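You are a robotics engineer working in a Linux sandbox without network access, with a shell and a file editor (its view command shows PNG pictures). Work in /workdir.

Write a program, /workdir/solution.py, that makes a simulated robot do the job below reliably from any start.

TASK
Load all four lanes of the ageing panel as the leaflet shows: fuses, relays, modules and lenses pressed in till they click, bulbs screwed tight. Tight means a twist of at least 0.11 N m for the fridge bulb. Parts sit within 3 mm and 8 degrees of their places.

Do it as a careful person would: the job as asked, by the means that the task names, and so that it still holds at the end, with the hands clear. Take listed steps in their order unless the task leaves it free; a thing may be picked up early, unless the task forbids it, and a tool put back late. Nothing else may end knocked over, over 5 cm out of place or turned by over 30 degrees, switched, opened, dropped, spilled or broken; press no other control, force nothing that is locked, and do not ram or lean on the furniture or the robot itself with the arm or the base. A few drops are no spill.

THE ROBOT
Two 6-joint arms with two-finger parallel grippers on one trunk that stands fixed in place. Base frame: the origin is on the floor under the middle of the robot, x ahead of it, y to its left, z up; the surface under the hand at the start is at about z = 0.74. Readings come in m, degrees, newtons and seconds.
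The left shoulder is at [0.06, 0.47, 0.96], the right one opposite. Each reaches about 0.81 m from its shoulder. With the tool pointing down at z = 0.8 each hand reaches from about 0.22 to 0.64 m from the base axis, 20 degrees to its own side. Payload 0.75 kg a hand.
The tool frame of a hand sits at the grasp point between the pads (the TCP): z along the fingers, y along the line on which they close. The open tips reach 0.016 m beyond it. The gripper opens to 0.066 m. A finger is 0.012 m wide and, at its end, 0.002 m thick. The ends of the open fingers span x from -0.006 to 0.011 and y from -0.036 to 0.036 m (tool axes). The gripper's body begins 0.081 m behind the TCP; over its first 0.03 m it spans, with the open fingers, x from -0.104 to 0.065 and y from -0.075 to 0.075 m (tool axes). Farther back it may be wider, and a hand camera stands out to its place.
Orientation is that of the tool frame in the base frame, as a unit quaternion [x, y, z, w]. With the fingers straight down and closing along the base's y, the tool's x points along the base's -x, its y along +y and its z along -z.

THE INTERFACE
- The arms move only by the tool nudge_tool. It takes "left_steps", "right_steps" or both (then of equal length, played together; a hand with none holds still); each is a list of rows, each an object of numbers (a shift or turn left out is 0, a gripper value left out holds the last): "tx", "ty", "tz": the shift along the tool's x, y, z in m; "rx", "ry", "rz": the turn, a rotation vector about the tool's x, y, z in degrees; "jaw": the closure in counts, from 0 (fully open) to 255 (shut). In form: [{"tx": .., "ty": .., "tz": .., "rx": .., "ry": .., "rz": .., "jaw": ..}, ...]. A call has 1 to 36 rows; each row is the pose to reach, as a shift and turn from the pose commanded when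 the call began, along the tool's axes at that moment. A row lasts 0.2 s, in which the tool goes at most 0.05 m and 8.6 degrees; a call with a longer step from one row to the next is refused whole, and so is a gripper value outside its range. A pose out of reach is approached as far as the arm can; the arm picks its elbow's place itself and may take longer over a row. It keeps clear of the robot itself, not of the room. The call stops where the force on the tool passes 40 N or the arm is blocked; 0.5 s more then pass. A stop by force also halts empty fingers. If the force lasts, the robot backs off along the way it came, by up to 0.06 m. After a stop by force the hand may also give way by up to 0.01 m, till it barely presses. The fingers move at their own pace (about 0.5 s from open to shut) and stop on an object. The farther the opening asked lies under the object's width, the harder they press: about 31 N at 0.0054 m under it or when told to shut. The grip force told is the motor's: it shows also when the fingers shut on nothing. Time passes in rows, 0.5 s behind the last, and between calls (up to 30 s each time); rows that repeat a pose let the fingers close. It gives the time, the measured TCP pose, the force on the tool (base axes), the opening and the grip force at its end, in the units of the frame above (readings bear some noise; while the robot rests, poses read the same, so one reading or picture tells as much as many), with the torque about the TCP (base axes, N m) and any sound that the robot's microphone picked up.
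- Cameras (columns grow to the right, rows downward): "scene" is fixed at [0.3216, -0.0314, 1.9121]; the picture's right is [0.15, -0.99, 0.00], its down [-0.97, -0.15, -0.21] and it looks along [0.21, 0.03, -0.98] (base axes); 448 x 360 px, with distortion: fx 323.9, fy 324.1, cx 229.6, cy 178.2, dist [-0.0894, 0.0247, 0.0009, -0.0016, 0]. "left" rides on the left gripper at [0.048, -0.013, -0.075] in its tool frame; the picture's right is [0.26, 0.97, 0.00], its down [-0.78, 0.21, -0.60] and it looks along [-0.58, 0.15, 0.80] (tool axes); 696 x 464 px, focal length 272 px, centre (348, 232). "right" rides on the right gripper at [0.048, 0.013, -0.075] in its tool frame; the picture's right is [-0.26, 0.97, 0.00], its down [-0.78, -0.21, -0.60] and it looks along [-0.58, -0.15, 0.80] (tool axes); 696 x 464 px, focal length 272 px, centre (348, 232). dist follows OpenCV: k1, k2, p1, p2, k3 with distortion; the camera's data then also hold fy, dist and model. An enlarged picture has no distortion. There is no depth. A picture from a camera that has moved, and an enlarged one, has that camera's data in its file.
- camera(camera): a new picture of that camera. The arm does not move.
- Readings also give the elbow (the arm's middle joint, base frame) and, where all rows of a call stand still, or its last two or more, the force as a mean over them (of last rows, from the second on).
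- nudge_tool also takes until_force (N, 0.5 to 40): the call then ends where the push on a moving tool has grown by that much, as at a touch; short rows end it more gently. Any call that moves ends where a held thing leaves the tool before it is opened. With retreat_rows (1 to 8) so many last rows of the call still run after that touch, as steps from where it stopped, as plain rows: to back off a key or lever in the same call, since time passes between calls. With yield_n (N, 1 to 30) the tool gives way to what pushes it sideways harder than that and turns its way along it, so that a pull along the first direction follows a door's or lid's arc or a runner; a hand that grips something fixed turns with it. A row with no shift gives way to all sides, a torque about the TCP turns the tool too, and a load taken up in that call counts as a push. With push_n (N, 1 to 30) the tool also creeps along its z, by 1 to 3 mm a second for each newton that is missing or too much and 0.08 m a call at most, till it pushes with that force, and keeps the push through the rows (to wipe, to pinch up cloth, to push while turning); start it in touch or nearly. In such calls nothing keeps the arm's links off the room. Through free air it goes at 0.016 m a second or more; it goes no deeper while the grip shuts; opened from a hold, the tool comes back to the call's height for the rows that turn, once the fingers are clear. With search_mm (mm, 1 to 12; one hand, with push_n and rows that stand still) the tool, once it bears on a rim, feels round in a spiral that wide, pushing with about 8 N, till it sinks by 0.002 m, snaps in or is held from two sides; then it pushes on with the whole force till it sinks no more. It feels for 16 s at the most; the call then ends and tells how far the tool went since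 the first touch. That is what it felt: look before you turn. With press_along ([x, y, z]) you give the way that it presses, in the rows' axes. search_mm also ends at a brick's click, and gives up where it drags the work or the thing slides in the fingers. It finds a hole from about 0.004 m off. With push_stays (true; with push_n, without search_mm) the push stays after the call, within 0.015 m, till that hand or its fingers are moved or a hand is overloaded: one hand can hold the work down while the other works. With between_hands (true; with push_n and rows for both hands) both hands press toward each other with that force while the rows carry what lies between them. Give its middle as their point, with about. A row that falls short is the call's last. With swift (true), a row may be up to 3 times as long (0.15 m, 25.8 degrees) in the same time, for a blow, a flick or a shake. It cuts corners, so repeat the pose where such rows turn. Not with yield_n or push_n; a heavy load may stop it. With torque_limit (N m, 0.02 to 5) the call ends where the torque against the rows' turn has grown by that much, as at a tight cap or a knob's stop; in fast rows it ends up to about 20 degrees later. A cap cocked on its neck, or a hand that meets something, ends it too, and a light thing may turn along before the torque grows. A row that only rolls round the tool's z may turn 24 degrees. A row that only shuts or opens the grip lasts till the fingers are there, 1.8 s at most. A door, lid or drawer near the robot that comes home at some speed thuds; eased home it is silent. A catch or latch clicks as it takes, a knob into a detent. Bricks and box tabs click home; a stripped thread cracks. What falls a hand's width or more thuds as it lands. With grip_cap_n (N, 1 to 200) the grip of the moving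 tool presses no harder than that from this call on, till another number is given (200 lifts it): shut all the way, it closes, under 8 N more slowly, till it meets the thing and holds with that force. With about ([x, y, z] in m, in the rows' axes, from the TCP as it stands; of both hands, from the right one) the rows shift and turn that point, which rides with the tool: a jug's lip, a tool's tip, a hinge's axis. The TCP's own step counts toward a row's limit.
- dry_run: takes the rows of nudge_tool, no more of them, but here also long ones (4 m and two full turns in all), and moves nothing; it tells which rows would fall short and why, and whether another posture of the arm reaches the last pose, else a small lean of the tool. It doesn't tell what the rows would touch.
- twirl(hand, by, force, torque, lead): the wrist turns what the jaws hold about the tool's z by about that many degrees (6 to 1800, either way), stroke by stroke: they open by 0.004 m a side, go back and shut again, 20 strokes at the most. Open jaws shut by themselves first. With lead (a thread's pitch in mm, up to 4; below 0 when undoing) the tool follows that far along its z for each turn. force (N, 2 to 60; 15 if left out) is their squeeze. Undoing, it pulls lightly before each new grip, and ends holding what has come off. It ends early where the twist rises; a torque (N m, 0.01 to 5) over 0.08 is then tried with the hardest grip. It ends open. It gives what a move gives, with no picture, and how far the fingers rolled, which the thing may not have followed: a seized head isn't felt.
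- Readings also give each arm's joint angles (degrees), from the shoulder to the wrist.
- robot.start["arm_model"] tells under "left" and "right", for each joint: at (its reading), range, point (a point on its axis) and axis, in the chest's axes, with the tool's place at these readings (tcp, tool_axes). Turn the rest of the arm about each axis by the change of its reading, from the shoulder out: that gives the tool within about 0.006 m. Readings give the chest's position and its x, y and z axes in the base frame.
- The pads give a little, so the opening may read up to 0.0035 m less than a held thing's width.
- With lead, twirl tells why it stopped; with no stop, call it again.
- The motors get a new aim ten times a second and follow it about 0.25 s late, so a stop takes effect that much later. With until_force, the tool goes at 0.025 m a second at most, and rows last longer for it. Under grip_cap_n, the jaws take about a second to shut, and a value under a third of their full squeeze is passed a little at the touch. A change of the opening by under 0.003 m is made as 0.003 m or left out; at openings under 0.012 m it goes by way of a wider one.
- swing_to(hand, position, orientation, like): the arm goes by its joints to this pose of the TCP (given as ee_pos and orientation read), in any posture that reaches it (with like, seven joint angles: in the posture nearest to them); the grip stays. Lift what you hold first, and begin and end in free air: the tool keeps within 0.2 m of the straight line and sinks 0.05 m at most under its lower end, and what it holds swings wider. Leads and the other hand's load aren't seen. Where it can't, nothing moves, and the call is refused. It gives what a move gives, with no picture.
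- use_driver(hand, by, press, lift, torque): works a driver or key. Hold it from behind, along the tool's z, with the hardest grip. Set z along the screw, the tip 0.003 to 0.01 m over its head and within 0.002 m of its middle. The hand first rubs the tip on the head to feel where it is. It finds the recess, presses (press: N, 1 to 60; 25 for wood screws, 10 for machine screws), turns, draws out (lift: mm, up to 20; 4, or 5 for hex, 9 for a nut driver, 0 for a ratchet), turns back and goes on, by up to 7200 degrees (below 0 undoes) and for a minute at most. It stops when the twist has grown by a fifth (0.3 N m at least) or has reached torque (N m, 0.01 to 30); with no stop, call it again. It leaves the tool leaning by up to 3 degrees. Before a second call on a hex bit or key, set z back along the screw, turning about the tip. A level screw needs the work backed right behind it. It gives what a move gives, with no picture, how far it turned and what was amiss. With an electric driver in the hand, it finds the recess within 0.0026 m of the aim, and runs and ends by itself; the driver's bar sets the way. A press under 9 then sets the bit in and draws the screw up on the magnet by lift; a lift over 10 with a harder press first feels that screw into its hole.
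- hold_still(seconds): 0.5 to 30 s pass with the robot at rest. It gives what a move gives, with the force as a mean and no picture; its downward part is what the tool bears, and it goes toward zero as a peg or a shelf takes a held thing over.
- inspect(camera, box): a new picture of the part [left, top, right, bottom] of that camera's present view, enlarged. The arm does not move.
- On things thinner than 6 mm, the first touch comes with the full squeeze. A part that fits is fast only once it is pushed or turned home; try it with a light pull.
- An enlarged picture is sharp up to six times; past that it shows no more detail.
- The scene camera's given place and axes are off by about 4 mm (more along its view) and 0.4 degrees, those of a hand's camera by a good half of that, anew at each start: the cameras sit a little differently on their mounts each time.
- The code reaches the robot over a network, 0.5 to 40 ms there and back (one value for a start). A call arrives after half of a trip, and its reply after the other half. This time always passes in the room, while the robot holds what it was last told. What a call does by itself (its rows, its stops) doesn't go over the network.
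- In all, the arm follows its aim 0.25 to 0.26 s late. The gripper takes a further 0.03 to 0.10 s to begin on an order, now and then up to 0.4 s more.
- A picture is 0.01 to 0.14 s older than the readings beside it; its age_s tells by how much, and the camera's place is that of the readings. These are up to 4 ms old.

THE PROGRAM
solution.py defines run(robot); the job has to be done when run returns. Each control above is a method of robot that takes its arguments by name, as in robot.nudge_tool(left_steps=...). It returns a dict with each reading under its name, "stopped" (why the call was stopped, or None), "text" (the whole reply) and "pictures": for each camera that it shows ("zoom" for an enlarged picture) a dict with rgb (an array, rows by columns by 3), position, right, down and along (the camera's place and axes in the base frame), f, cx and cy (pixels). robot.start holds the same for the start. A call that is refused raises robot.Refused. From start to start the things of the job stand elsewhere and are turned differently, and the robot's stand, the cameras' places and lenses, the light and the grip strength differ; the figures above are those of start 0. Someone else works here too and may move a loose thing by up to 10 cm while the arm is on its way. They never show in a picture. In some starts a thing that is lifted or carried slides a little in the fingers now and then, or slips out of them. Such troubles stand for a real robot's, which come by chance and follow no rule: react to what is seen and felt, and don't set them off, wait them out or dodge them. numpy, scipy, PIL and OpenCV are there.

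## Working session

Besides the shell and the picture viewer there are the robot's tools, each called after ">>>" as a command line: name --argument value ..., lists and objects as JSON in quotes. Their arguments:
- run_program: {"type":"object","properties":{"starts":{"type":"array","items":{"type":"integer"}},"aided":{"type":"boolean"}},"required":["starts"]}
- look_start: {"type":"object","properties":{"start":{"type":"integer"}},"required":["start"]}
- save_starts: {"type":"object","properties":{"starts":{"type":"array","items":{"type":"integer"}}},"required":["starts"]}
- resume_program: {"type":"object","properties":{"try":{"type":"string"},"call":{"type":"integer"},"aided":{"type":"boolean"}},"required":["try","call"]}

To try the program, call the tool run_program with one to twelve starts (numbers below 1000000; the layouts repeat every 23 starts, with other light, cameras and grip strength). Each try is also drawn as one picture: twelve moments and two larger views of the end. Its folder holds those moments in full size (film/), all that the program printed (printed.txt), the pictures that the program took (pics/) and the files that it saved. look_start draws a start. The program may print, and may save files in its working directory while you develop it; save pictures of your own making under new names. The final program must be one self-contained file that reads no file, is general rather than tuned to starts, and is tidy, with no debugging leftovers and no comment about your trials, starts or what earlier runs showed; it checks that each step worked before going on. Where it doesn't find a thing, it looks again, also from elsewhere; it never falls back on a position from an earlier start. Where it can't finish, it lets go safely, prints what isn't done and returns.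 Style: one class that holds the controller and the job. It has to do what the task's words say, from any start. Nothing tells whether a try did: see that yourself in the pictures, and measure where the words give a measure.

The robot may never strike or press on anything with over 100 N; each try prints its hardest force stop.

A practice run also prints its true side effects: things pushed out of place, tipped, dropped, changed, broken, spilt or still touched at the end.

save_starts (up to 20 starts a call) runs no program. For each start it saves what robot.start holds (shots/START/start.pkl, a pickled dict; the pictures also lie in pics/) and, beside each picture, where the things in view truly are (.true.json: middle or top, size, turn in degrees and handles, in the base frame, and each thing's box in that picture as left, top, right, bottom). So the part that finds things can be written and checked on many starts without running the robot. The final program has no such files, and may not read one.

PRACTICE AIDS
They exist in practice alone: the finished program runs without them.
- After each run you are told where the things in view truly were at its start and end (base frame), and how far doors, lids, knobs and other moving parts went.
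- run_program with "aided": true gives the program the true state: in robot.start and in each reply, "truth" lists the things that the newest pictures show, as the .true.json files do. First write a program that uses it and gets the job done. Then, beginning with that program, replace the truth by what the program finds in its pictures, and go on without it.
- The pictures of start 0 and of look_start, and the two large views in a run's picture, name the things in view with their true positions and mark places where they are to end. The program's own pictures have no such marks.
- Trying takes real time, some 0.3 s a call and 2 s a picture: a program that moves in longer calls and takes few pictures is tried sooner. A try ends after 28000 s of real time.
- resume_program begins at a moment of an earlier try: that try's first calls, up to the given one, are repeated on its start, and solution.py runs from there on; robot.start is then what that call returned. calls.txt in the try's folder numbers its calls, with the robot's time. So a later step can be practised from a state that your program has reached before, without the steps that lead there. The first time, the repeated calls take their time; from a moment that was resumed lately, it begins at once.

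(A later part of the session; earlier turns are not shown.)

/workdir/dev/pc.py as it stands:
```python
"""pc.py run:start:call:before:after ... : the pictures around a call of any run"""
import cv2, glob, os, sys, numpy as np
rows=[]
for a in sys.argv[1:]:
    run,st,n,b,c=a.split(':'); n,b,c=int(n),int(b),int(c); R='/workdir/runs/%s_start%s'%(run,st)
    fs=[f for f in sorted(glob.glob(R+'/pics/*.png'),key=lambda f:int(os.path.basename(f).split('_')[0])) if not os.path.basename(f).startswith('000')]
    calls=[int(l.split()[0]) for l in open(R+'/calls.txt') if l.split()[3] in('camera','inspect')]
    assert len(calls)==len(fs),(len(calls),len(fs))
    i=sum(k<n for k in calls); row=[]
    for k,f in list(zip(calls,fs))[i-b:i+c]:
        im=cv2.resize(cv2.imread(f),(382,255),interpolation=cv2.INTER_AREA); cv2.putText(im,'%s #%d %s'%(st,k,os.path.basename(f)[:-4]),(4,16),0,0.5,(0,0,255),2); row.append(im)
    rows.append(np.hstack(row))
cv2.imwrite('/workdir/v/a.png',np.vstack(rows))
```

View /workdir/v/a.png

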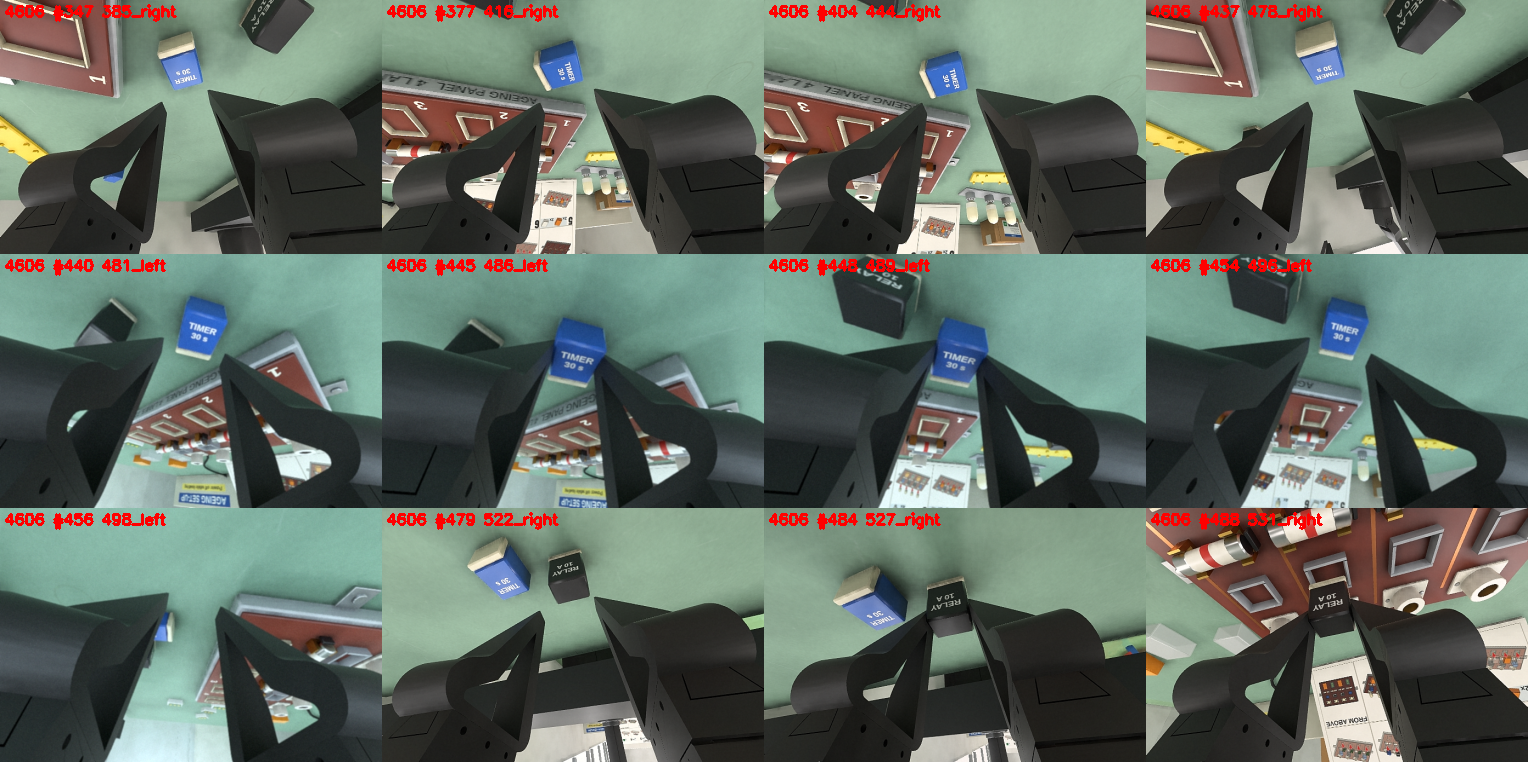

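View /workdir/v/b.png

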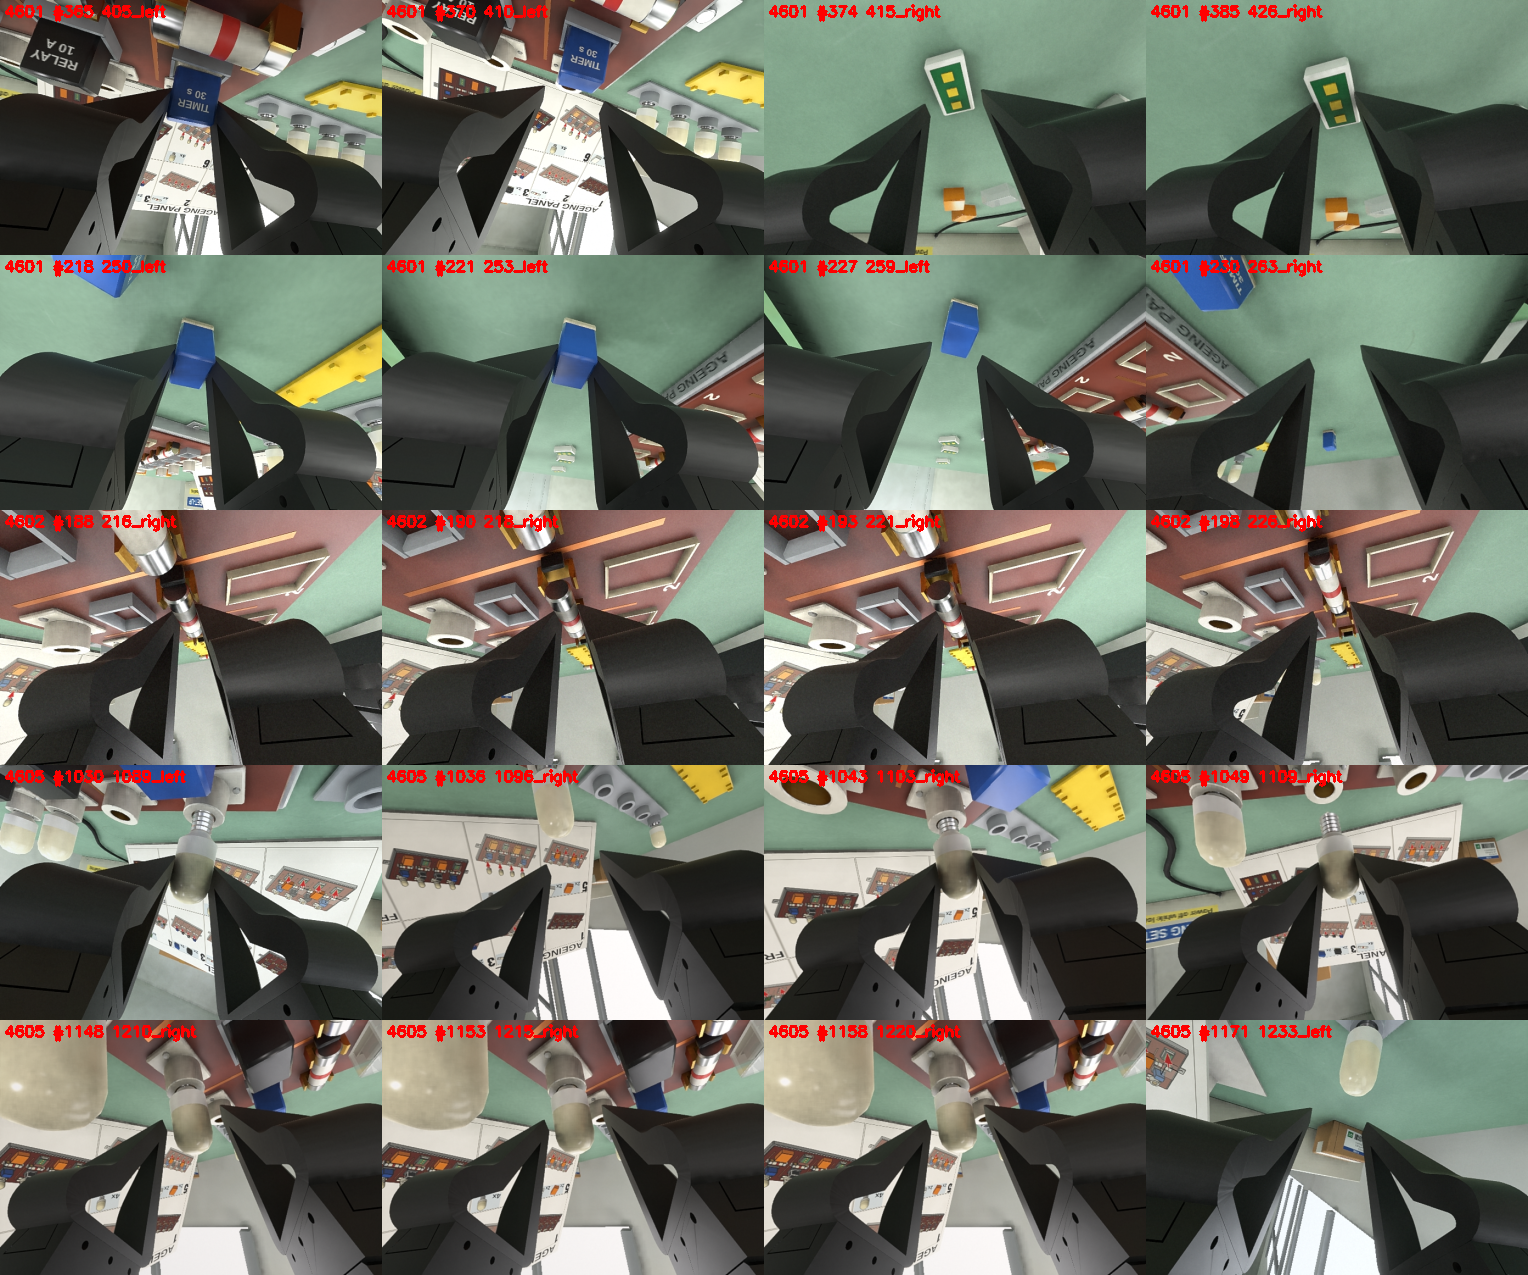

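```bash
cd /workdir && for a in "4603 318 345" "4604 364 392" "4606 640 680"; do set -- $a; awk -v a=$2 -v b=$3 '$1>=a && $1<=b{printf "%s:%.1f:%s ", $1,$2-t,substr($4,1,1)} {t=$2} END{print "\n"}' runs/063_start$1/calls.txt; done; python3 dev/pc.py 063:4603:327:2:2 063:4604:373:2:2 063:4606:649:2:2 063:4601:416:0:4
```

```text
318:0.9:n 319:0.1:c 320:5.5:n 321:0.0:c 322:2.4:n 323:1.0:n 324:0.9:n 325:1.0:n 326:0.9:n 327:0.0:c 328:1.2:n 329:1.0:n 330:0.9:n 331:1.6:n 332:0.0:c 333:1.3:n 334:1.3:n 335:1.6:n 336:1.7:n 337:1.8:n 338:1.7:n 339:1.1:n 340:1.4:n 341:0.9:n 342:0.0:c 343:1.3:n 344:1.6:n 345:1.5:n 

364:0.9:n 365:0.1:c 366:3.5:n 367:0.0:c 368:2.4:n 369:1.0:n 370:0.9:n 371:0.9:n 372:1.0:n 373:0.0:c 374:1.2:n 375:1.0:n 376:1.3:n 377:1.5:n 378:0.1:c 379:1.3:n 380:1.1:n 381:1.6:n 382:1.7:n 383:1.7:n 384:1.8:n 385:1.1:n 386:1.3:n 387:1.0:n 388:0.0:c 389:1.3:n 390:1.5:n 391:1.0:n 392:0.9:n 

640:7.7:n 641:0.8:n 642:0.0:c 643:2.4:n 644:0.9:n 645:0.9:n 646:0.9:n 647:0.9:n 648:1.0:n 649:0.0:c 650:1.2:n 651:0.9:n 652:0.7:n 653:1.5:n 654:0.0:c 655:1.3:n 656:1.4:n 657:1.5:n 658:1.7:n 659:1.8:n 660:1.7:n 661:1.1:n 662:1.3:n 663:0.9:n 664:0.0:c 665:1.7:n 666:1.3:n 667:0.9:n 668:0.9:n 669:1.5:n 670:1.7:n 671:1.8:n 672:1.1:n 673:1.4:n 674:0.9:n 675:0.0:c 676:1.1:n 677:1.9:n 678:8.2:n 679:0.9:n 680:5.1:n 
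```

View /workdir/v/a.png

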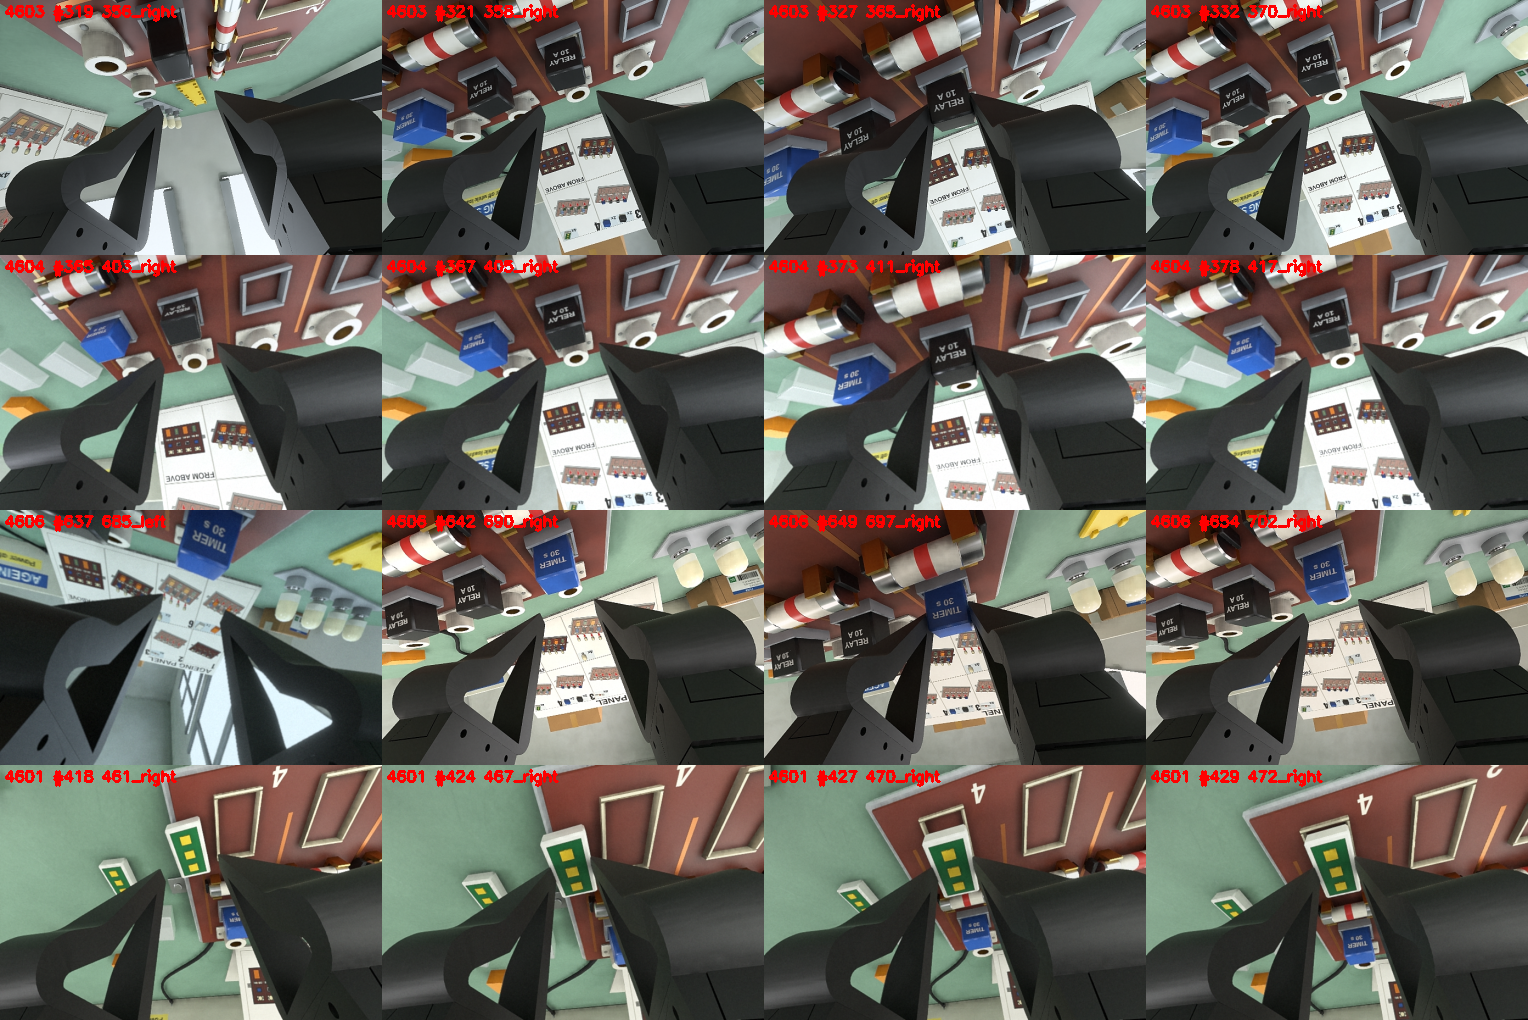

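```bash
cd /workdir && cmp solution.py dev/final_063.py && echo same && ls && ls runs 2>/dev/null | tail -15; wc -l solution.py
```

```text
same
__pycache__
dev
mk.sh
pics
runs
shots
solution.py
src
start0
v
060_start2305
061_start2305
062_start2305
063_start4600
063_start4601
063_start4602
063_start4603
063_start4604
063_start4605
063_start4606
063_start4607
063_start4608
063_start4609
063_start4610
063_start4611
1763 solution.py
```

```bash
cd /workdir && cat dev/pull.py; ls -d */063* 2>/dev/null | head -20
```

```text
"""Finds, in any run, picks that ended in 'withstood the pull, let go'."""
import sys,glob,os,json,numpy as np
for p in sys.argv[1:]:
  for R in sorted(glob.glob('/workdir/runs/%s*'%p)):
    C=[(int(l.split()[0]),float(l.split()[1]),l.split()[3]) for l in open(R+'/calls.txt')]
    fs=[f for f in sorted(glob.glob(R+'/pics/*.json'),key=lambda f:int(os.path.basename(f).split('_')[0])) if not os.path.basename(f).startswith('000') and 'true' not in f]
    P=[c for c in C if c[2] in('camera','inspect')]; assert len(P)==len(fs)
    J=[json.load(open(f)) for f in fs]; out=[]
    for i in range(len(P)-1):
        a,b=P[i],P[i+1]; d=np.array(J[i+1]['position'])-J[i]['position']
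        if b[0]-a[0] in (5,6) and a[2]==b[2]=='camera' and fs[i][-9:]==fs[i+1][-9:] and 0.018<d[2]<0.07 and np.abs(d[:2]).max()<0.012:
            t=np.diff([c[1] for c in C[a[0]-1:b[0]-1]])
            if t[0]<1.55 and C[a[0]-2][1]-C[a[0]-3][1]<1.2: out.append('#%d %s'%(a[0],t.round(1).tolist()))
    print(os.path.basename(R),out)
runs/063_start4600
runs/063_start4601
runs/063_start4602
runs/063_start4603
runs/063_start4604
runs/063_start4605
runs/063_start4606
runs/063_start4607
runs/063_start4608
runs/063_start4609
runs/063_start4610
runs/063_start4611
```

```bash
cd /workdir && python3 dev/pull.py 063; sed -n 305,350p runs/063_start4603/calls.txt; echo; sed -n 355,395p runs/063_start4604/calls.txt
```

```text
063_start4600 []
063_start4601 []
063_start4602 []
063_start4603 ['#327 [1.2, 1.0, 0.9, 1.6]']
063_start4604 ['#373 [1.2, 1.0, 1.3, 1.5]', '#463 [1.2, 1.6, 0.9, 0.9, 1.6]']
063_start4605 []
063_start4606 ['#649 [1.2, 0.9, 0.7, 1.5]']
063_start4607 []
063_start4608 []
063_start4609 []
063_start4610 []
063_start4611 []
305 455.0 s nudge_tool
306 456.4 s nudge_tool
307 457.3 s nudge_tool
308 457.3 s camera
309 458.6 s nudge_tool
310 460.1 s nudge_tool
311 461.1 s nudge_tool
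312 462.6 s nudge_tool
313 464.4 s nudge_tool
314 466.1 s nudge_tool
315 467.8 s nudge_tool
316 469.0 s nudge_tool
317 470.3 s nudge_tool
318 471.2 s nudge_tool
319 471.3 s camera
320 476.8 s nudge_tool
321 476.8 s camera
322 479.2 s nudge_tool
323 480.2 s nudge_tool
324 481.1 s nudge_tool
325 482.1 s nudge_tool
326 483.0 s nudge_tool
327 483.0 s camera
328 484.2 s nudge_tool
329 485.2 s nudge_tool
330 486.1 s nudge_tool
331 487.7 s nudge_tool
332 487.7 s camera
333 489.0 s nudge_tool
334 490.3 s nudge_tool
335 491.9 s nudge_tool
336 493.6 s nudge_tool
337 495.4 s nudge_tool
338 497.1 s nudge_tool
339 498.2 s nudge_tool
340 499.6 s nudge_tool
341 500.5 s nudge_tool
342 500.5 s camera
343 501.8 s nudge_tool
344 503.4 s nudge_tool
345 504.9 s nudge_tool
346 506.6 s nudge_tool
347 508.4 s nudge_tool
348 510.1 s nudge_tool
349 511.2 s nudge_tool
350 512.6 s nudge_tool

355 532.7 s nudge_tool
356 534.3 s nudge_tool
357 535.2 s nudge_tool
358 536.7 s nudge_tool
359 538.5 s nudge_tool
360 540.2 s nudge_tool
361 542.0 s nudge_tool
362 543.2 s nudge_tool
363 544.3 s nudge_tool
364 545.2 s nudge_tool
365 545.3 s camera
366 548.8 s nudge_tool
367 548.8 s camera
368 551.2 s nudge_tool
369 552.2 s nudge_tool
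370 553.1 s nudge_tool
371 554.0 s nudge_tool
372 555.0 s nudge_tool
373 555.0 s camera
374 556.2 s nudge_tool
375 557.2 s nudge_tool
376 558.5 s nudge_tool
377 560.0 s nudge_tool
378 560.1 s camera
379 561.4 s nudge_tool
380 562.5 s nudge_tool
381 564.1 s nudge_tool
382 565.8 s nudge_tool
383 567.5 s nudge_tool
384 569.3 s nudge_tool
385 570.4 s nudge_tool
386 571.7 s nudge_tool
387 572.7 s nudge_tool
388 572.7 s camera
389 574.0 s nudge_tool
390 575.5 s nudge_tool
391 576.5 s nudge_tool
392 577.4 s nudge_tool
393 578.9 s nudge_tool
394 580.7 s nudge_tool
395 582.4 s nudge_tool
```

```bash
cd /workdir && cat src/e_job.py | head -520
```

```text
    # ------------------------------------------------------------ finding the parts

    def things(self, but=None):
        """Shapes and poses of the panel, the racks and the parts that aren't in a hand."""
        parts = [(part.kind.shape, part.T) for part in self.parts if part is not but and part is not self.held]
        return [(self.panel_shape, self.panel_pose()), *self.racks, *parts]

    def on_panel(self, points):
        return (np.abs(apply(inv(self.panel_pose()), points)[..., :2]) < [0.112, 0.16]).all(-1)

    def missing(self):
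        return [kind for kind in KINDS
                if sum(part.kind is kind for part in self.parts) < sum(step.count(kind) for step in LEAFLET)]

    def detect(self, view, thorough):
        """Fits of the missing kinds to what a view shows on the table; a thorough look takes in the panel too."""
        things = [(shape, T) for shape, T in self.things() if shape is not FUSE_RACK and shape is not BULB_RACK]
        fits, uv = [], grid(*map(np.arange, view.size))
        novel, inner = novelty(view, things), (np.abs(uv / view.size - 0.5) < 0.42).all(1)
        for kind in self.missing():
            places = on_level(view, uv, TABLE_Z + 1.3 * kind.rests[0].height)
            wanted = (inner & over_table(places) & (thorough | ~self.on_panel(places))).reshape(novel.shape)
            for pixel in patches(view, kind, novel, wanted, 0.5 if thorough else 1.2):
                fits += self.try_rests(view, kind, pixel, things, kind.rests if thorough else kind.rests[:1])
        return fits

    def try_rests(self, view, kind, pixel, things, ways):
        """Fits to a patch of a part that lies in one of these ways, on the table or on the panel."""
        fits = []
        for way in ways:
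            for raised in (False, True):
                floor = TABLE_Z + 0.03 * raised
                over_panel = self.on_panel(on_level(view, pixel[None], floor + 1.3 * way.height)[0])
                if over_panel == raised and not (raised and way.rack):
                    fits += examine(view, kind, pixel, way, things, floor)
            if any(found.score > 1.4 for found in fits):
                break
        return fits

    def overviews(self):
        """Batches of views, each time from other places: of the scene camera, then of one hand's after another."""
        shift = np.r_[35 * DITHER[self.surveys % len(DITHER)], 0]
        self.surveys += 1
        yield [self.look_down_at(np.r_[p, TABLE_Z] + shift, 0.15) for p in TILES]
        for hand, stands in LOOKOUTS.items():
            for stand in stands:
                self.travel(hand, shifted(stand, shift), JAW_SPAN)
                yield [self.look(hand)]
            self.park(hand)

    def adopt(self, found, former):
        """Takes a fit for a missing part, unless its place is taken or it has twice proved a mirage."""
        kind, T = found.kind, found.T
        failures = sum(other is kind and alike(at, T) for other, at in self.mirages)
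        taken = any(np.linalg.norm((part.T - T)[:3, 3]) < 0.018 for part in self.parts)
        if taken or failures > 1 or kind not in self.missing():
            return
        if kind.rests[0].rack is None and height_at(relief(self.racks), T[:3, 3]) > TABLE_Z + MM:
            return
        part = Record(kind=kind, T=T, socket=None, home=False)
        for before in former:
            if before.kind is kind and alike(before.T, T):
                part.T, part.socket = nearest([T, T @ pose(rz(np.pi))], before.T), before.socket
        self.parts.append(part)
        if found.rack and all(np.linalg.norm((at - T)[:2, 3]) > 0.02 for _, at in self.racks):
            self.racks.append((found.rack, T))

    def survey(self, doubtful):
        """Looks for the missing parts, and anew for the doubtful ones: for the plain ones first, and on from
        elsewhere while some are missing."""
        for hand in SIDE:
            self.travel(hand, ASIDE[hand])
            self.parked.add(hand)
        self.parts = [part for part in self.parts if all(part is not other for other in doubtful)]
        for views in self.overviews():
            for thorough, least in ((False, 1.0), (True, 1.1), (True, 0.9)):
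                fits = [found for view in views if self.missing() for found in self.detect(view, thorough)]
                for found in sorted(fits, key=lambda found: (found.rack is None, -found.score)):
                    if found.share > 0.5 and found.score > least:
                        self.adopt(found, doubtful)
            if not self.missing():
                return
        for part in doubtful:
            self.adopt(Record(kind=part.kind, T=part.T, rack=None), doubtful)

    def find_again(self, view, part):
        """Improves a loose part's pose from a hand's camera; false if it isn't there."""
        things, raised = self.things(but=part), self.on_panel(part.T[:3, 3])
        if raised:
            self.sight(view, "panel", in_camera(view, self.things()[1:]))

        def lay(T, tilt=2 * raised):
            turn = 0 if is_round(part.kind, T) else 5
            spread = spread_at(pose(p=T[:3, 3]), (4, 4, 1.3 + 0.25 * tilt), (tilt, tilt, turn))
            return lay_closely(view, part.kind.near, T, spread, things)

        found = lay(part.T)
        if found.share < 0.85:
            found = surer(found, [lay(shifted(part.T, np.r_[shift, 0])) for shift in grid(*[(-0.012, 0.012)] * 2)])
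        if found.share < (0.85 if raised else 0.72):
            found = surer(found, [lay(part.T, tilt) for tilt in (7, 14)])
        if found.share < 0.76:
            pixel = project(view, apply(inv(view.T), part.T[:3, 3]))
            fits = self.try_rests(view, part.kind, pixel, things, part.kind.rests)
            found = surer(found, [lay(rough.T) for rough in sorted(fits, key=lambda rough: -rough.score)[:3]])
        self.note("find", part, found, part.T)
        if found.share > 0.65:
            part.T = found.T
        return found.share > 0.65

    def find_held(self, view, hand):
        """Improves the held part's pose in the tool's frame; looks farther if it seems to have slid."""
        part, at, things = self.held, self.hand_pose(hand), self.things()
        axes = pose(at[:3, :3], apply(at, part.T[:3, 3]))

        def lay(slide, slack=3):
            T = axes @ exp6(mm_deg((slide[0], 0, slide[1]), (0, slide[2], 0))) @ inv(axes) @ at @ part.T
            spread = spread_at(axes, (slack, 0.4, slack), (0.8, 2.5 * slack, 0.8))
            return lay_closely(view, part.kind.near, T, spread, things, slack > 1)

        found = surer(lay((0, 0, 0), 1), [lay((0, 0, 0), 2)])
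        if found.share < 0.84:
            found = surer(found, map(lay, np.vstack([np.eye(3), -np.eye(3)]) * (5, 5, 12)))
        self.note("held", part, found, at @ part.T)
        if found.share > 0.5:
            part.T = inv(at) @ found.T

    # ------------------------------------------------------------ choosing grasps

    def seat(self, kind, lane):
        return pose(p=kind.seat + [0, LANES[lane] * MM, 0])

    def holds(self, kind, T, heights, wanted=True):
        """For each hand and grasp: what it costs to hold a part at this pose, and the part's best turn for it."""
        costs = np.full((len(SIDE), len(kind.grasps), len(kind.turns)), np.inf)
        for k, turn in enumerate(kind.turns):
            tools = T @ turn @ kind.grasps
            fitting = (np.abs(tools[:, 2, 1]) < 0.55) & (tools[:, 2, 2] < -0.48) & (tools[:, 2, 0] < 0.6)
            for h, g in np.argwhere(fitting & np.broadcast_to(wanted, costs.shape[:2])):
                hand, at, width = list(SIDE)[h], tools[g], kind.widths[g]
                cost = awkwardness(self.joints_for(hand, at))
                if cost < np.inf:
                    cost = max(cost, awkwardness(self.joints_for(hand, shifted(at, 0.03 * UP))))
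                if cost < np.inf:
                    room = clearance(heights, hand_points(width, width + GAP), at)
                    lean, roll = np.arcsin(-at[2, :2]) / DEG
                    cost += ((lean - 15) / 28) ** 2 + (roll / 12) ** 2 + width / 0.03 + max(0, 1 - room / (3 * MM))
                    costs[h, g, k] = cost if room > 0 else np.inf
        return Record(T=T, cost=costs.min(2), turn=costs.argmin(2), socket=None)

    def stations(self, part, lane, heights, tumble):
        """Poses in which a part may be put down to be taken anew, each with its socket if it is one."""
        kind, others = part.kind, [other for other in self.parts if other is not part]
        if kind in (FUSE, BULB):
            taken = [lane] + [other.socket for other in others if other.kind is kind]
            for socket in set(range(len(LANES))) - set(taken):
                yield shifted(self.panel_pose() @ self.seat(kind, socket), kind.perch * UP), socket
        spots = [np.array([x, y, 0]) for x, y in STATIONS]
        around = np.c_[grid(*[np.linspace(-0.045, 0.045, 13)] * 2), np.zeros(169)]
        spots = [p for p in spots if height_at(heights, p + around).max() < TABLE_Z + MM][:3]
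        for p in spots:
            for way in kind.rests:
                if way.rack is None and (tumble or way.R[2, 2] > 0.9 and kind is not FUSE):
                    for yaw in np.arange(0, 360, 30):
                        yield pose(rz(yaw * DEG) @ way.R, p + (TABLE_Z + way.height) * UP), None

    def plan(self, part, lane, shunned):
        """The first carry of the cheapest way from where a part lies to its seat; shunned grasps cost more."""
        kind, heights = part.kind, relief(self.things(but=part))
        start = self.holds(kind, part.T, heights)
        goal = self.holds(kind, self.panel_pose() @ self.seat(kind, lane), heights)
        start.cost, goal.socket, goal.rest = start.cost + shunned, lane, 0.0
        stops, best = [goal], (start.cost + goal.cost).min()
        for tumble in (False, True):
            if best < (np.inf if tumble else 2 * REGRASP):
                break
            stops = [goal]
            for T, socket in self.stations(part, lane, heights, tumble):
                stops.append(self.holds(kind, T, heights, tumble | np.isfinite(start.cost) | np.isfinite(goal.cost)))
                stops[-1].socket, stops[-1].rest = socket, np.inf
            costs, rests = np.array([stop.cost for stop in stops]), np.array([stop.rest for stop in stops])
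            for _ in range(3 if tumble else 1):
                onward = (costs + rests[:, None, None]).min(0)
                rests[1:] = (costs[1:] + onward).min((1, 2)) + REGRASP
            for stop, rest in zip(stops, rests):
                stop.rest = rest
            best = (start.cost + costs + rests[:, None, None]).min()
        if best == np.inf:
            return None
        stop = min(stops, key=lambda stop: (start.cost + stop.cost).min() + stop.rest)
        h, g = np.unravel_index((start.cost + stop.cost).argmin(), start.cost.shape)
        return Record(part=part, hand=list(SIDE)[h], grasp=kind.grasps[g], width=kind.widths[g], choice=(h, g),
                      turn=kind.turns[start.turn[h, g]], to=stop.T @ kind.turns[stop.turn[h, g]], socket=stop.socket)

    # ------------------------------------------------------------ handling

    def holding(self, carry):
        return abs(self.opening(carry.hand) - carry.width + 0.001) < 0.004

    def hover(self, carry):
        """Brings the open hand over a part and looks at it; false if it isn't there."""
        hand, part = carry.hand, carry.part
        self.park_other(hand)
        T = part.T @ carry.turn @ carry.grasp
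        height = top_of(part.kind.shape, part.T) - apply(T, TIP)[2] + 0.016
        self.travel(hand, backed_off(T, height), min(carry.width + GAP, JAW_SPAN))
        return self.find_again(self.look(hand), part)

    def pick(self, carry):
        """Takes the part under the hand and lifts it; false if it can't or it doesn't stay in the fingers.
        A part that withstands the pull in a socket is left there and made fast."""
        hand, part = carry.hand, carry.part
        T = part.T @ carry.turn @ carry.grasp
        over = backed_off(T, (self.hand_pose(hand) - T)[2, 3])
        if (np.abs(self.miss_of(hand, over, TIP)) > mm_deg((3, 3, 20), 8)).any():
            self.move(hand, over, step=0.006)
            self.align(hand, over, TIP, 2.5 * MM, 5 * MM, tries=3)
        self.move(hand, over, backed_off(T, 2 * MM), step=0.006)
        stopped_short = self.miss_of(hand, T, TIP)[2] < -7 * MM and self.reading[hand + "_force"][2] > 9
        if stopped_short or self.align(hand, T, TIP, 1.2 * MM, 0.8 * MM)[2] < -3 * MM:
            return False
        self.set_jaws(hand, 0, grip_cap_n=BULB_GRIP if part.kind is BULB else 200)
        if not self.holding(carry):
            return False
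        carry.origin = Record(to=part.T @ carry.turn, socket=part.socket)
        lying = inv(self.hand_pose(hand)) @ part.T @ carry.turn
        pitch = rotvec(lying[:3, :3] @ carry.grasp[:3, :3])[1]
        part.T = pose(ry(pitch) @ carry.grasp[:3, :3].T, lying[:3, 3] * [1, 0, 1])
        self.held = part
        self.find_held(self.look(hand), hand)
        if part.kind is BULB and part.socket is not None:
            self.wind(hand, apply(self.hand_pose(hand), part.T[:3, 3]), [-5, -10, -15])
        if self.rise(hand, 0.015) < 0.004 and part.socket is not None and self.holding(carry):
            self.release(carry)
            if part.kind is not BULB or part.socket == carry.socket:
                self.fasten(hand, part, stuck=True)
            return False
        part.socket = None
        if part.kind is BULB:
            self.rise(hand, 0.013)
        return self.holding(carry)

    def release(self, carry):
        """Lets go and lifts the hand clear."""
        hand, part = carry.hand, self.held
        self.relax(hand)
        part.T, self.held = self.hand_pose(hand) @ part.T, None
        self.set_jaws(hand, min(carry.width + GAP, JAW_SPAN))
        self.rise(hand, top_of(part.kind.shape, part.T) - apply(self.hand_pose(hand), TIP)[2] + 0.015)

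    def put_down(self, carry):
        """Sets the held part on the table."""
        hand, part = carry.hand, self.held
        self.travel(hand, shifted(carry.to @ inv(part.T), 0.012 * UP))
        if not self.holding(carry):
            return False
        self.find_held(self.look(hand), hand)
        over = shifted(carry.to @ inv(part.T), 0.005 * UP)
        self.move(hand, over, step=0.005)
        height = self.poise(hand, carry.to @ inv(part.T), part.T[:3, 3], 2.5 * MM)
        self.lower(hand, part.T[:3, 3], height + 2 * MM, 1)
        self.release(carry)
        part.T = pose(carry.to[:3, :3], np.r_[part.T[:2, 3], carry.to[2, 3]])
        return self.find_again(self.look(hand), part)

    def measure(self, carry):
        """From one picture: where the held part sits in the hand, and where its seat lies."""
        hand, part = carry.hand, self.held
        view = self.look(hand)
        others = in_camera(view, self.things()[1:] + [(part.kind.shape, self.hand_pose(hand) @ part.T)])
        found = self.sight(view, "panel", others)
        self.find_held(view, hand)
        panel = view.T @ found.T if found else self.panel_pose()
        seat = panel @ self.seat(part.kind, carry.socket)
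        return nearest([seat @ turn for turn in part.kind.turns], carry.to)

    def land(self, carry, offset):
        """Sets the held part down in its socket with a light push; returns how it lies there, from its seat."""
        hand, part, kind = carry.hand, self.held, self.held.kind
        seat = self.measure(carry)
        foot, T = apply(part.T, -kind.half[2] * UP), shifted(seat @ inv(part.T), np.r_[offset, kind.rim])
        if kind is BULB:
            self.lower(hand, foot, self.poise(hand, shifted(T, -3 * MM * UP), foot, MM), 0)
            self.move(hand, shifted(T, (kind.perch - kind.rim - MM) * UP), step=0.002)
        else:
            self.lower(hand, foot, self.poise(hand, T, foot, 0.6 * MM) + kind.rim - kind.perch + 0.5 * MM, 1.5)
        return self.held_off(carry, self.measure(carry))

    def held_off(self, carry, seat):
        """How far the held part's foot is shifted and turned from its place in a seat."""
        T, foot = self.hand_pose(carry.hand) @ self.held.T, -self.held.kind.half[2] * UP
        return np.r_[apply(T, foot) - apply(seat, foot), rotvec(T[:3, :3] @ seat[:3, :3].T)]

    def approach(self, carry):
        """Brings the held part over its socket, and then straight down to just over the rim."""
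        hand, part = carry.hand, self.held
        seat = self.measure(carry)
        heights = max(self.held_off(carry, seat)[2], part.kind.rim + 0.004), part.kind.rim + 0.004
        self.move(hand, *(shifted(seat @ inv(part.T), height * UP) for height in heights), step=0.005)

    def bias(self, carry):
        """How far off its seat a held part seems to be when it is in line with its socket: the hand's camera
        sees it from one side only, and a fuse's caps mirror the table over the outer lanes."""
        kind = carry.part.kind
        if kind is FUSE:
            return np.array([0, FUSE_BIAS[carry.socket]])
        if kind in RELAYS:
            return RELAY_BIAS * (carry.to @ carry.grasp)[:2, 2]
        return BULB_BIAS if kind is BULB else FRAME_BIAS * [1, SIDE[carry.hand]]

    def insert(self, carry, press):
        """Brings the held part into its socket; if asked, it also pushes it in, which mostly makes it click."""
        hand, part, kind = carry.hand, self.held, self.held.kind
        seat, blocked = self.panel_pose() @ pose(carry.to[:3, :3], self.seat(kind, carry.socket)[:3, 3]), 0
        self.travel(hand, shifted(seat @ inv(part.T), (kind.rim + 0.016) * UP))
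        offset, stray = self.bias(carry), np.zeros(2)
        for attempt in range(14):
            pitched = np.linalg.norm(rotvec(part.T[:3, :3] @ carry.grasp[:3, :3])) > 14 * DEG
            if not self.holding(carry) or blocked and pitched:
                return False
            if (np.abs(self.held_off(carry, seat)) > mm_deg((4, 4, kind.rim / MM + 8), 2.5)).any():
                self.approach(carry)
            off = self.land(carry, offset - stray)
            stray += 0.35 * np.clip(off[:2] - offset, -1.5 * MM, 1.5 * MM)
            self.note("off", off)
            sunk, miss = kind.rim - off[2], np.abs(off[:2] - offset).max()
            if not self.holding(carry):
                return False
            if kind is BULB:
                if sunk > 5 * MM:
                    return True
                blocked += 1
                offset = self.bias(carry) + DITHER[blocked % len(DITHER)]
            elif not press:
                if miss < 1.6 * MM and sunk > -3 * MM:
                    return True
            elif sunk > 1.5 * MM or miss < kind.funnel + 0.04 * MM * attempt and sunk > -3 * MM:
                tipped = self.push_in(carry, off)
                if tipped is None:
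                    return True
                blocked += 1
                offset = self.bias(carry) + DITHER[blocked % len(DITHER)]
                if np.linalg.norm(tipped) > 2 * DEG:
                    offset = np.clip(off[:2] + 1.2 * MM * tipped / np.linalg.norm(tipped), -2.5 * MM, 2.5 * MM)
            self.relax(hand)
            self.lift(hand, part.T[:3, 3], max(kind.rim - self.held_off(carry, seat)[2], 0) + 0.004)
        return False

    def push_in(self, carry, landed):
        """Presses the held part on from where it has landed. If it is caught on a rim or a stop, it tips toward
        the opening, and that tilt is returned."""
        hand, part, clicks, off = carry.hand, self.held, self.clicks, landed
        for force in (12, 20):
            self.press(hand, part.T[:3, 3], max(off[2], 0), (force,))
            if self.clicks == clicks:
                off = self.held_off(carry, self.measure(carry))
                self.note("after", off)
            if self.clicks > clicks:
                return None
            if part.kind is FUSE:
                caught = abs(off[3]) > 2.8 * DEG
            else:
                play = 4 * DEG if off[2] > 5 * MM else 9 * DEG
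                caught = off[2] > 0.75 * part.kind.rim or np.linalg.norm(off[3:5]) > play
            if caught:
                return np.cross(off[3:] - landed[3:], UP)[:2] * [part.kind is not FUSE, 1]
        return None

    def press(self, hand, point, depth, forces):
        """Pushes a point on the tool straight down, force by force, till a click is heard."""
        q, J = self.read_joints(hand), self.point_jacobian(hand, point)
        down = np.linalg.solve(J.T @ J + 0.01 ** 2 * np.eye(6), -J[2] * depth)
        start, T, clicks = q + FRICTION * np.eye(6)[1], self.hand_pose(hand), self.clicks
        self.drift[hand] *= 0
        for force in forces:
            ramp = np.linspace(force - 8, force, 5)
            aims = [start + down * min(f / 12, 1) - J[2] * f / STIFFNESS for f in ramp]
            stopped = self.drive(hand, aims + aims[-1:])["stopped"]
            self.note("pressed", force, -self.miss_of(hand, T, point))
            if stopped or self.clicks > clicks:
                break

    def press_top(self, hand, part, height):
        """Presses with the fingertips on a part that lies so far over its seat; on its raised side if it leans."""
        self.set_jaws(hand, 0.004)
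        raised = (UP - part.T[:3, 2]) * (part.kind is not FUSE)
        now, top = self.hand_pose(hand), part.T[:3, 3] + part.kind.half[2] * (UP + raised)
        corner = min(TIP_CORNERS, key=lambda p: apply(now, p)[2])
        T = shifted(now, top - apply(now, corner))
        self.move(hand, shifted(T, 0.005 * UP), step=0.005)
        self.lower(hand, corner, self.poise(hand, T, corner, 1.2 * MM) + MM, 2)
        self.press(hand, corner, height, (12, 19, 24))
        self.relax(hand)
        self.move(hand, shifted(T, 0.02 * UP), step=0.008)
        self.set_jaws(hand, BULB_OPENING)

    def seated(self, hand, part):
        """Looks how a part that was let go lies in its socket; returns its offset from its seat, if it is seen."""
        view = self.look(hand)
        found = self.sight(view, "panel", in_camera(view, self.things()[1:]))
        seat = (view.T @ found.T if found else self.panel_pose()) @ self.seat(part.kind, part.socket)
        seat = nearest([seat @ turn for turn in part.kind.turns], part.T)

        def lay(height, slack):
            T = shifted(seat, height * UP)
            spread = spread_at(T, (0.5 * slack, 0.5 * slack, 2), (3 * slack, 3 * slack, slack))
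            return lay_closely(view, part.kind.near, T, spread, self.things(but=part))

        found = max(lay(0, 1), lay(part.kind.perch, 1), key=lambda found: found.share + found.like)
        if found.share < 0.8:
            found = surer(found, [lay(part.kind.perch, 3), lay(part.kind.rim, 3)])
        self.note("home", part, found, seat)
        if found.share < 0.55:
            return None
        part.T = found.T
        return log6(inv(seat) @ found.T)

    def press_home(self, hand, part, clicked, stuck):
        """Sees to it that a part in its socket has clicked and lies in its seat. One that is stuck without a click
        may be wedged, or its click went unheard: it counts as clicked only when firm presses bring none."""
        for attempt in range(4):
            off, clicks = self.seated(hand, part), self.clicks
            if off is None:
                return clicked
            sunk = part.kind in LENSES and off[2] < MM
            clicked |= stuck and (sunk or attempt > 1)
            if sunk or clicked and off[2] < 3 * MM:
                return clicked
            tilt = np.linalg.norm(off[3:4] if part.kind is FUSE else off[3:5])
            if attempt == 3 or np.abs(off[:2]).max() > 3 * MM or off[2] > part.kind.perch + 3.5 * MM or tilt > 11 * DEG:
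                return False
            self.press_top(hand, part, max(off[2], MM))
            clicked |= self.clicks > clicks

    # ------------------------------------------------------------ bulbs

    def stroke(self, part):
        """The hand and lean that turn a bulb farthest at a time, and the yaws that the hand goes through."""
        heights, points = relief(self.things(but=part)), hand_points(2 * BULB.half[1], BULB_OPENING)
        waist, options = apply(self.panel_pose(), self.seat(BULB, part.socket)[:3, 3]) + BULB_WAIST * UP, []
        for hand in SIDE:
            for lean in range(25, 60, 5):
                arc = []
                for yaw in range(120, -95, -5):
                    T = grasp(waist, yaw, lean, BULB_PAST)
                    cost = awkwardness(self.joints_for(hand, T))
                    arc = arc[-18:] + [(yaw, cost)] if cost < 3.2 and clearance(heights, points, T) > 3 * MM else []
                    if len(arc) > 3:
                        yaws, costs = np.transpose(arc)
                        worth = len(arc) - costs.mean() - lean / 20
                        options.append(Record(worth=worth, hand=hand, lean=lean, yaws=yaws))
        return max(options, key=lambda option: option.worth, default=None)

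    def bulb_height(self, hand, part):
        """Looks how far the bulb between the open fingers stands over its seat."""
        view, things = self.look(hand), self.things(but=part)
        guess, J = self.expected(view, "panel")
        panel = fit(view, self.panel_shape, guess, self.doubt(J), in_camera(view, self.things()[1:]), wide=False)
        if panel.share > 0.4:
            view.T = self.panel_pose() @ inv(panel.T)
        found = lay_closely(view, BULB.near, part.T, spread_at(part.T, (0.05, 0.05, 1), 0), things, wide=False)
        seat = self.panel_pose() @ self.seat(BULB, part.socket)
        height = np.clip((found.T - seat)[2, 3], -MM, BULB.perch + 2 * MM)
        part.T = shifted(seat, height * UP)
        self.note("bulb", round(height * 1e3, 2), round(found.share, 2), round(panel.share, 2))
        return height

    def wind(self, hand, point, turns):
        """Turns the hand clockwise through these angles about the vertical at a point, as a bulb's thread leads."""
        axis, start = pose(p=point), self.hand_pose(hand)
        way = [shifted(axis @ pose(rz(-turn * DEG)) @ inv(axis) @ start,
                       -(np.sign(turns[-1]) * MM + BULB_PITCH * turn / 360) * UP) for turn in turns]
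        self.follow(hand, way + way[-1:])

    def turn_bulb(self, hand, part, yaws, grip):
        """Grips a bulb, turns it through these yaws and lets go; returns the twist, with the joints' friction in it."""
        self.set_jaws(hand, 0, grip_cap_n=grip)
        self.wind(hand, part.T[:3, 3], yaws[0] - yaws)
        lever = (self.hand_pose(hand) - part.T)[:3, 3]
        twist = (self.reading[hand + "_moment"] + np.cross(lever, self.reading[hand + "_force"]))[2]
        self.note("twist", round(twist, 2), grip, len(yaws))
        self.set_jaws(hand, BULB_OPENING)
        return twist

    def screw(self, part):
        """Turns a bulb in, stroke by stroke, till it sinks no more and the fingers slip on it under the twist.
        The twist shows best in a short stroke; while it is too low, the grip gets harder."""
        stroke = self.stroke(part)
        if stroke is None:
            return False
        hand, yaws, span = stroke.hand, stroke.yaws, np.ptp(stroke.yaws)
        self.note("stroke", hand, stroke.lean, stroke.yaws[[0, -1]])
        self.park_other(hand)

        def at(yaw):
            return grasp(part.T[:3, 3] + BULB_WAIST * UP, yaw, stroke.lean, BULB_PAST)

        def turn_back(way):
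            self.follow(hand, [at(yaw) for yaw in [*way, way[-1]]])
            self.align(hand, at(way[-1]), TIP, 1.5 * MM, 2.5 * MM, tries=3)

        part.T = shifted(self.panel_pose() @ self.seat(BULB, part.socket), BULB.perch * UP)
        self.travel(hand, shifted(at(yaws[0]), 0.035 * UP), BULB_OPENING)
        self.move(hand, at(yaws[0]), step=0.008)
        grip, running, tight, height = BULB_GRIP, [], 0, np.inf
        for count in range(int(1600 / span) + 6):
            turn_back(yaws[::-1] if count else yaws[:1])
            before, height = height, self.bulb_height(hand, part)
            twists, stalled = [self.turn_bulb(hand, part, yaws, grip)], before - 0.2 * MM < height < 1.5 * MM
            if stalled:
                turn_back(yaws[:-5:-1])
                twists.append(self.turn_bulb(hand, part, yaws[-4:], grip))
            if height > 1.5 * MM or not running:
                running += twists
            firm = sum(twist - np.median(running) > BULB_TWIST for twist in twists) * (height < 1.5 * MM)
            tight, grip = tight + firm, grip + 3 * (stalled and not firm)
            if stalled and tight > 1:
                break
        self.rise(hand, 0.04)
```

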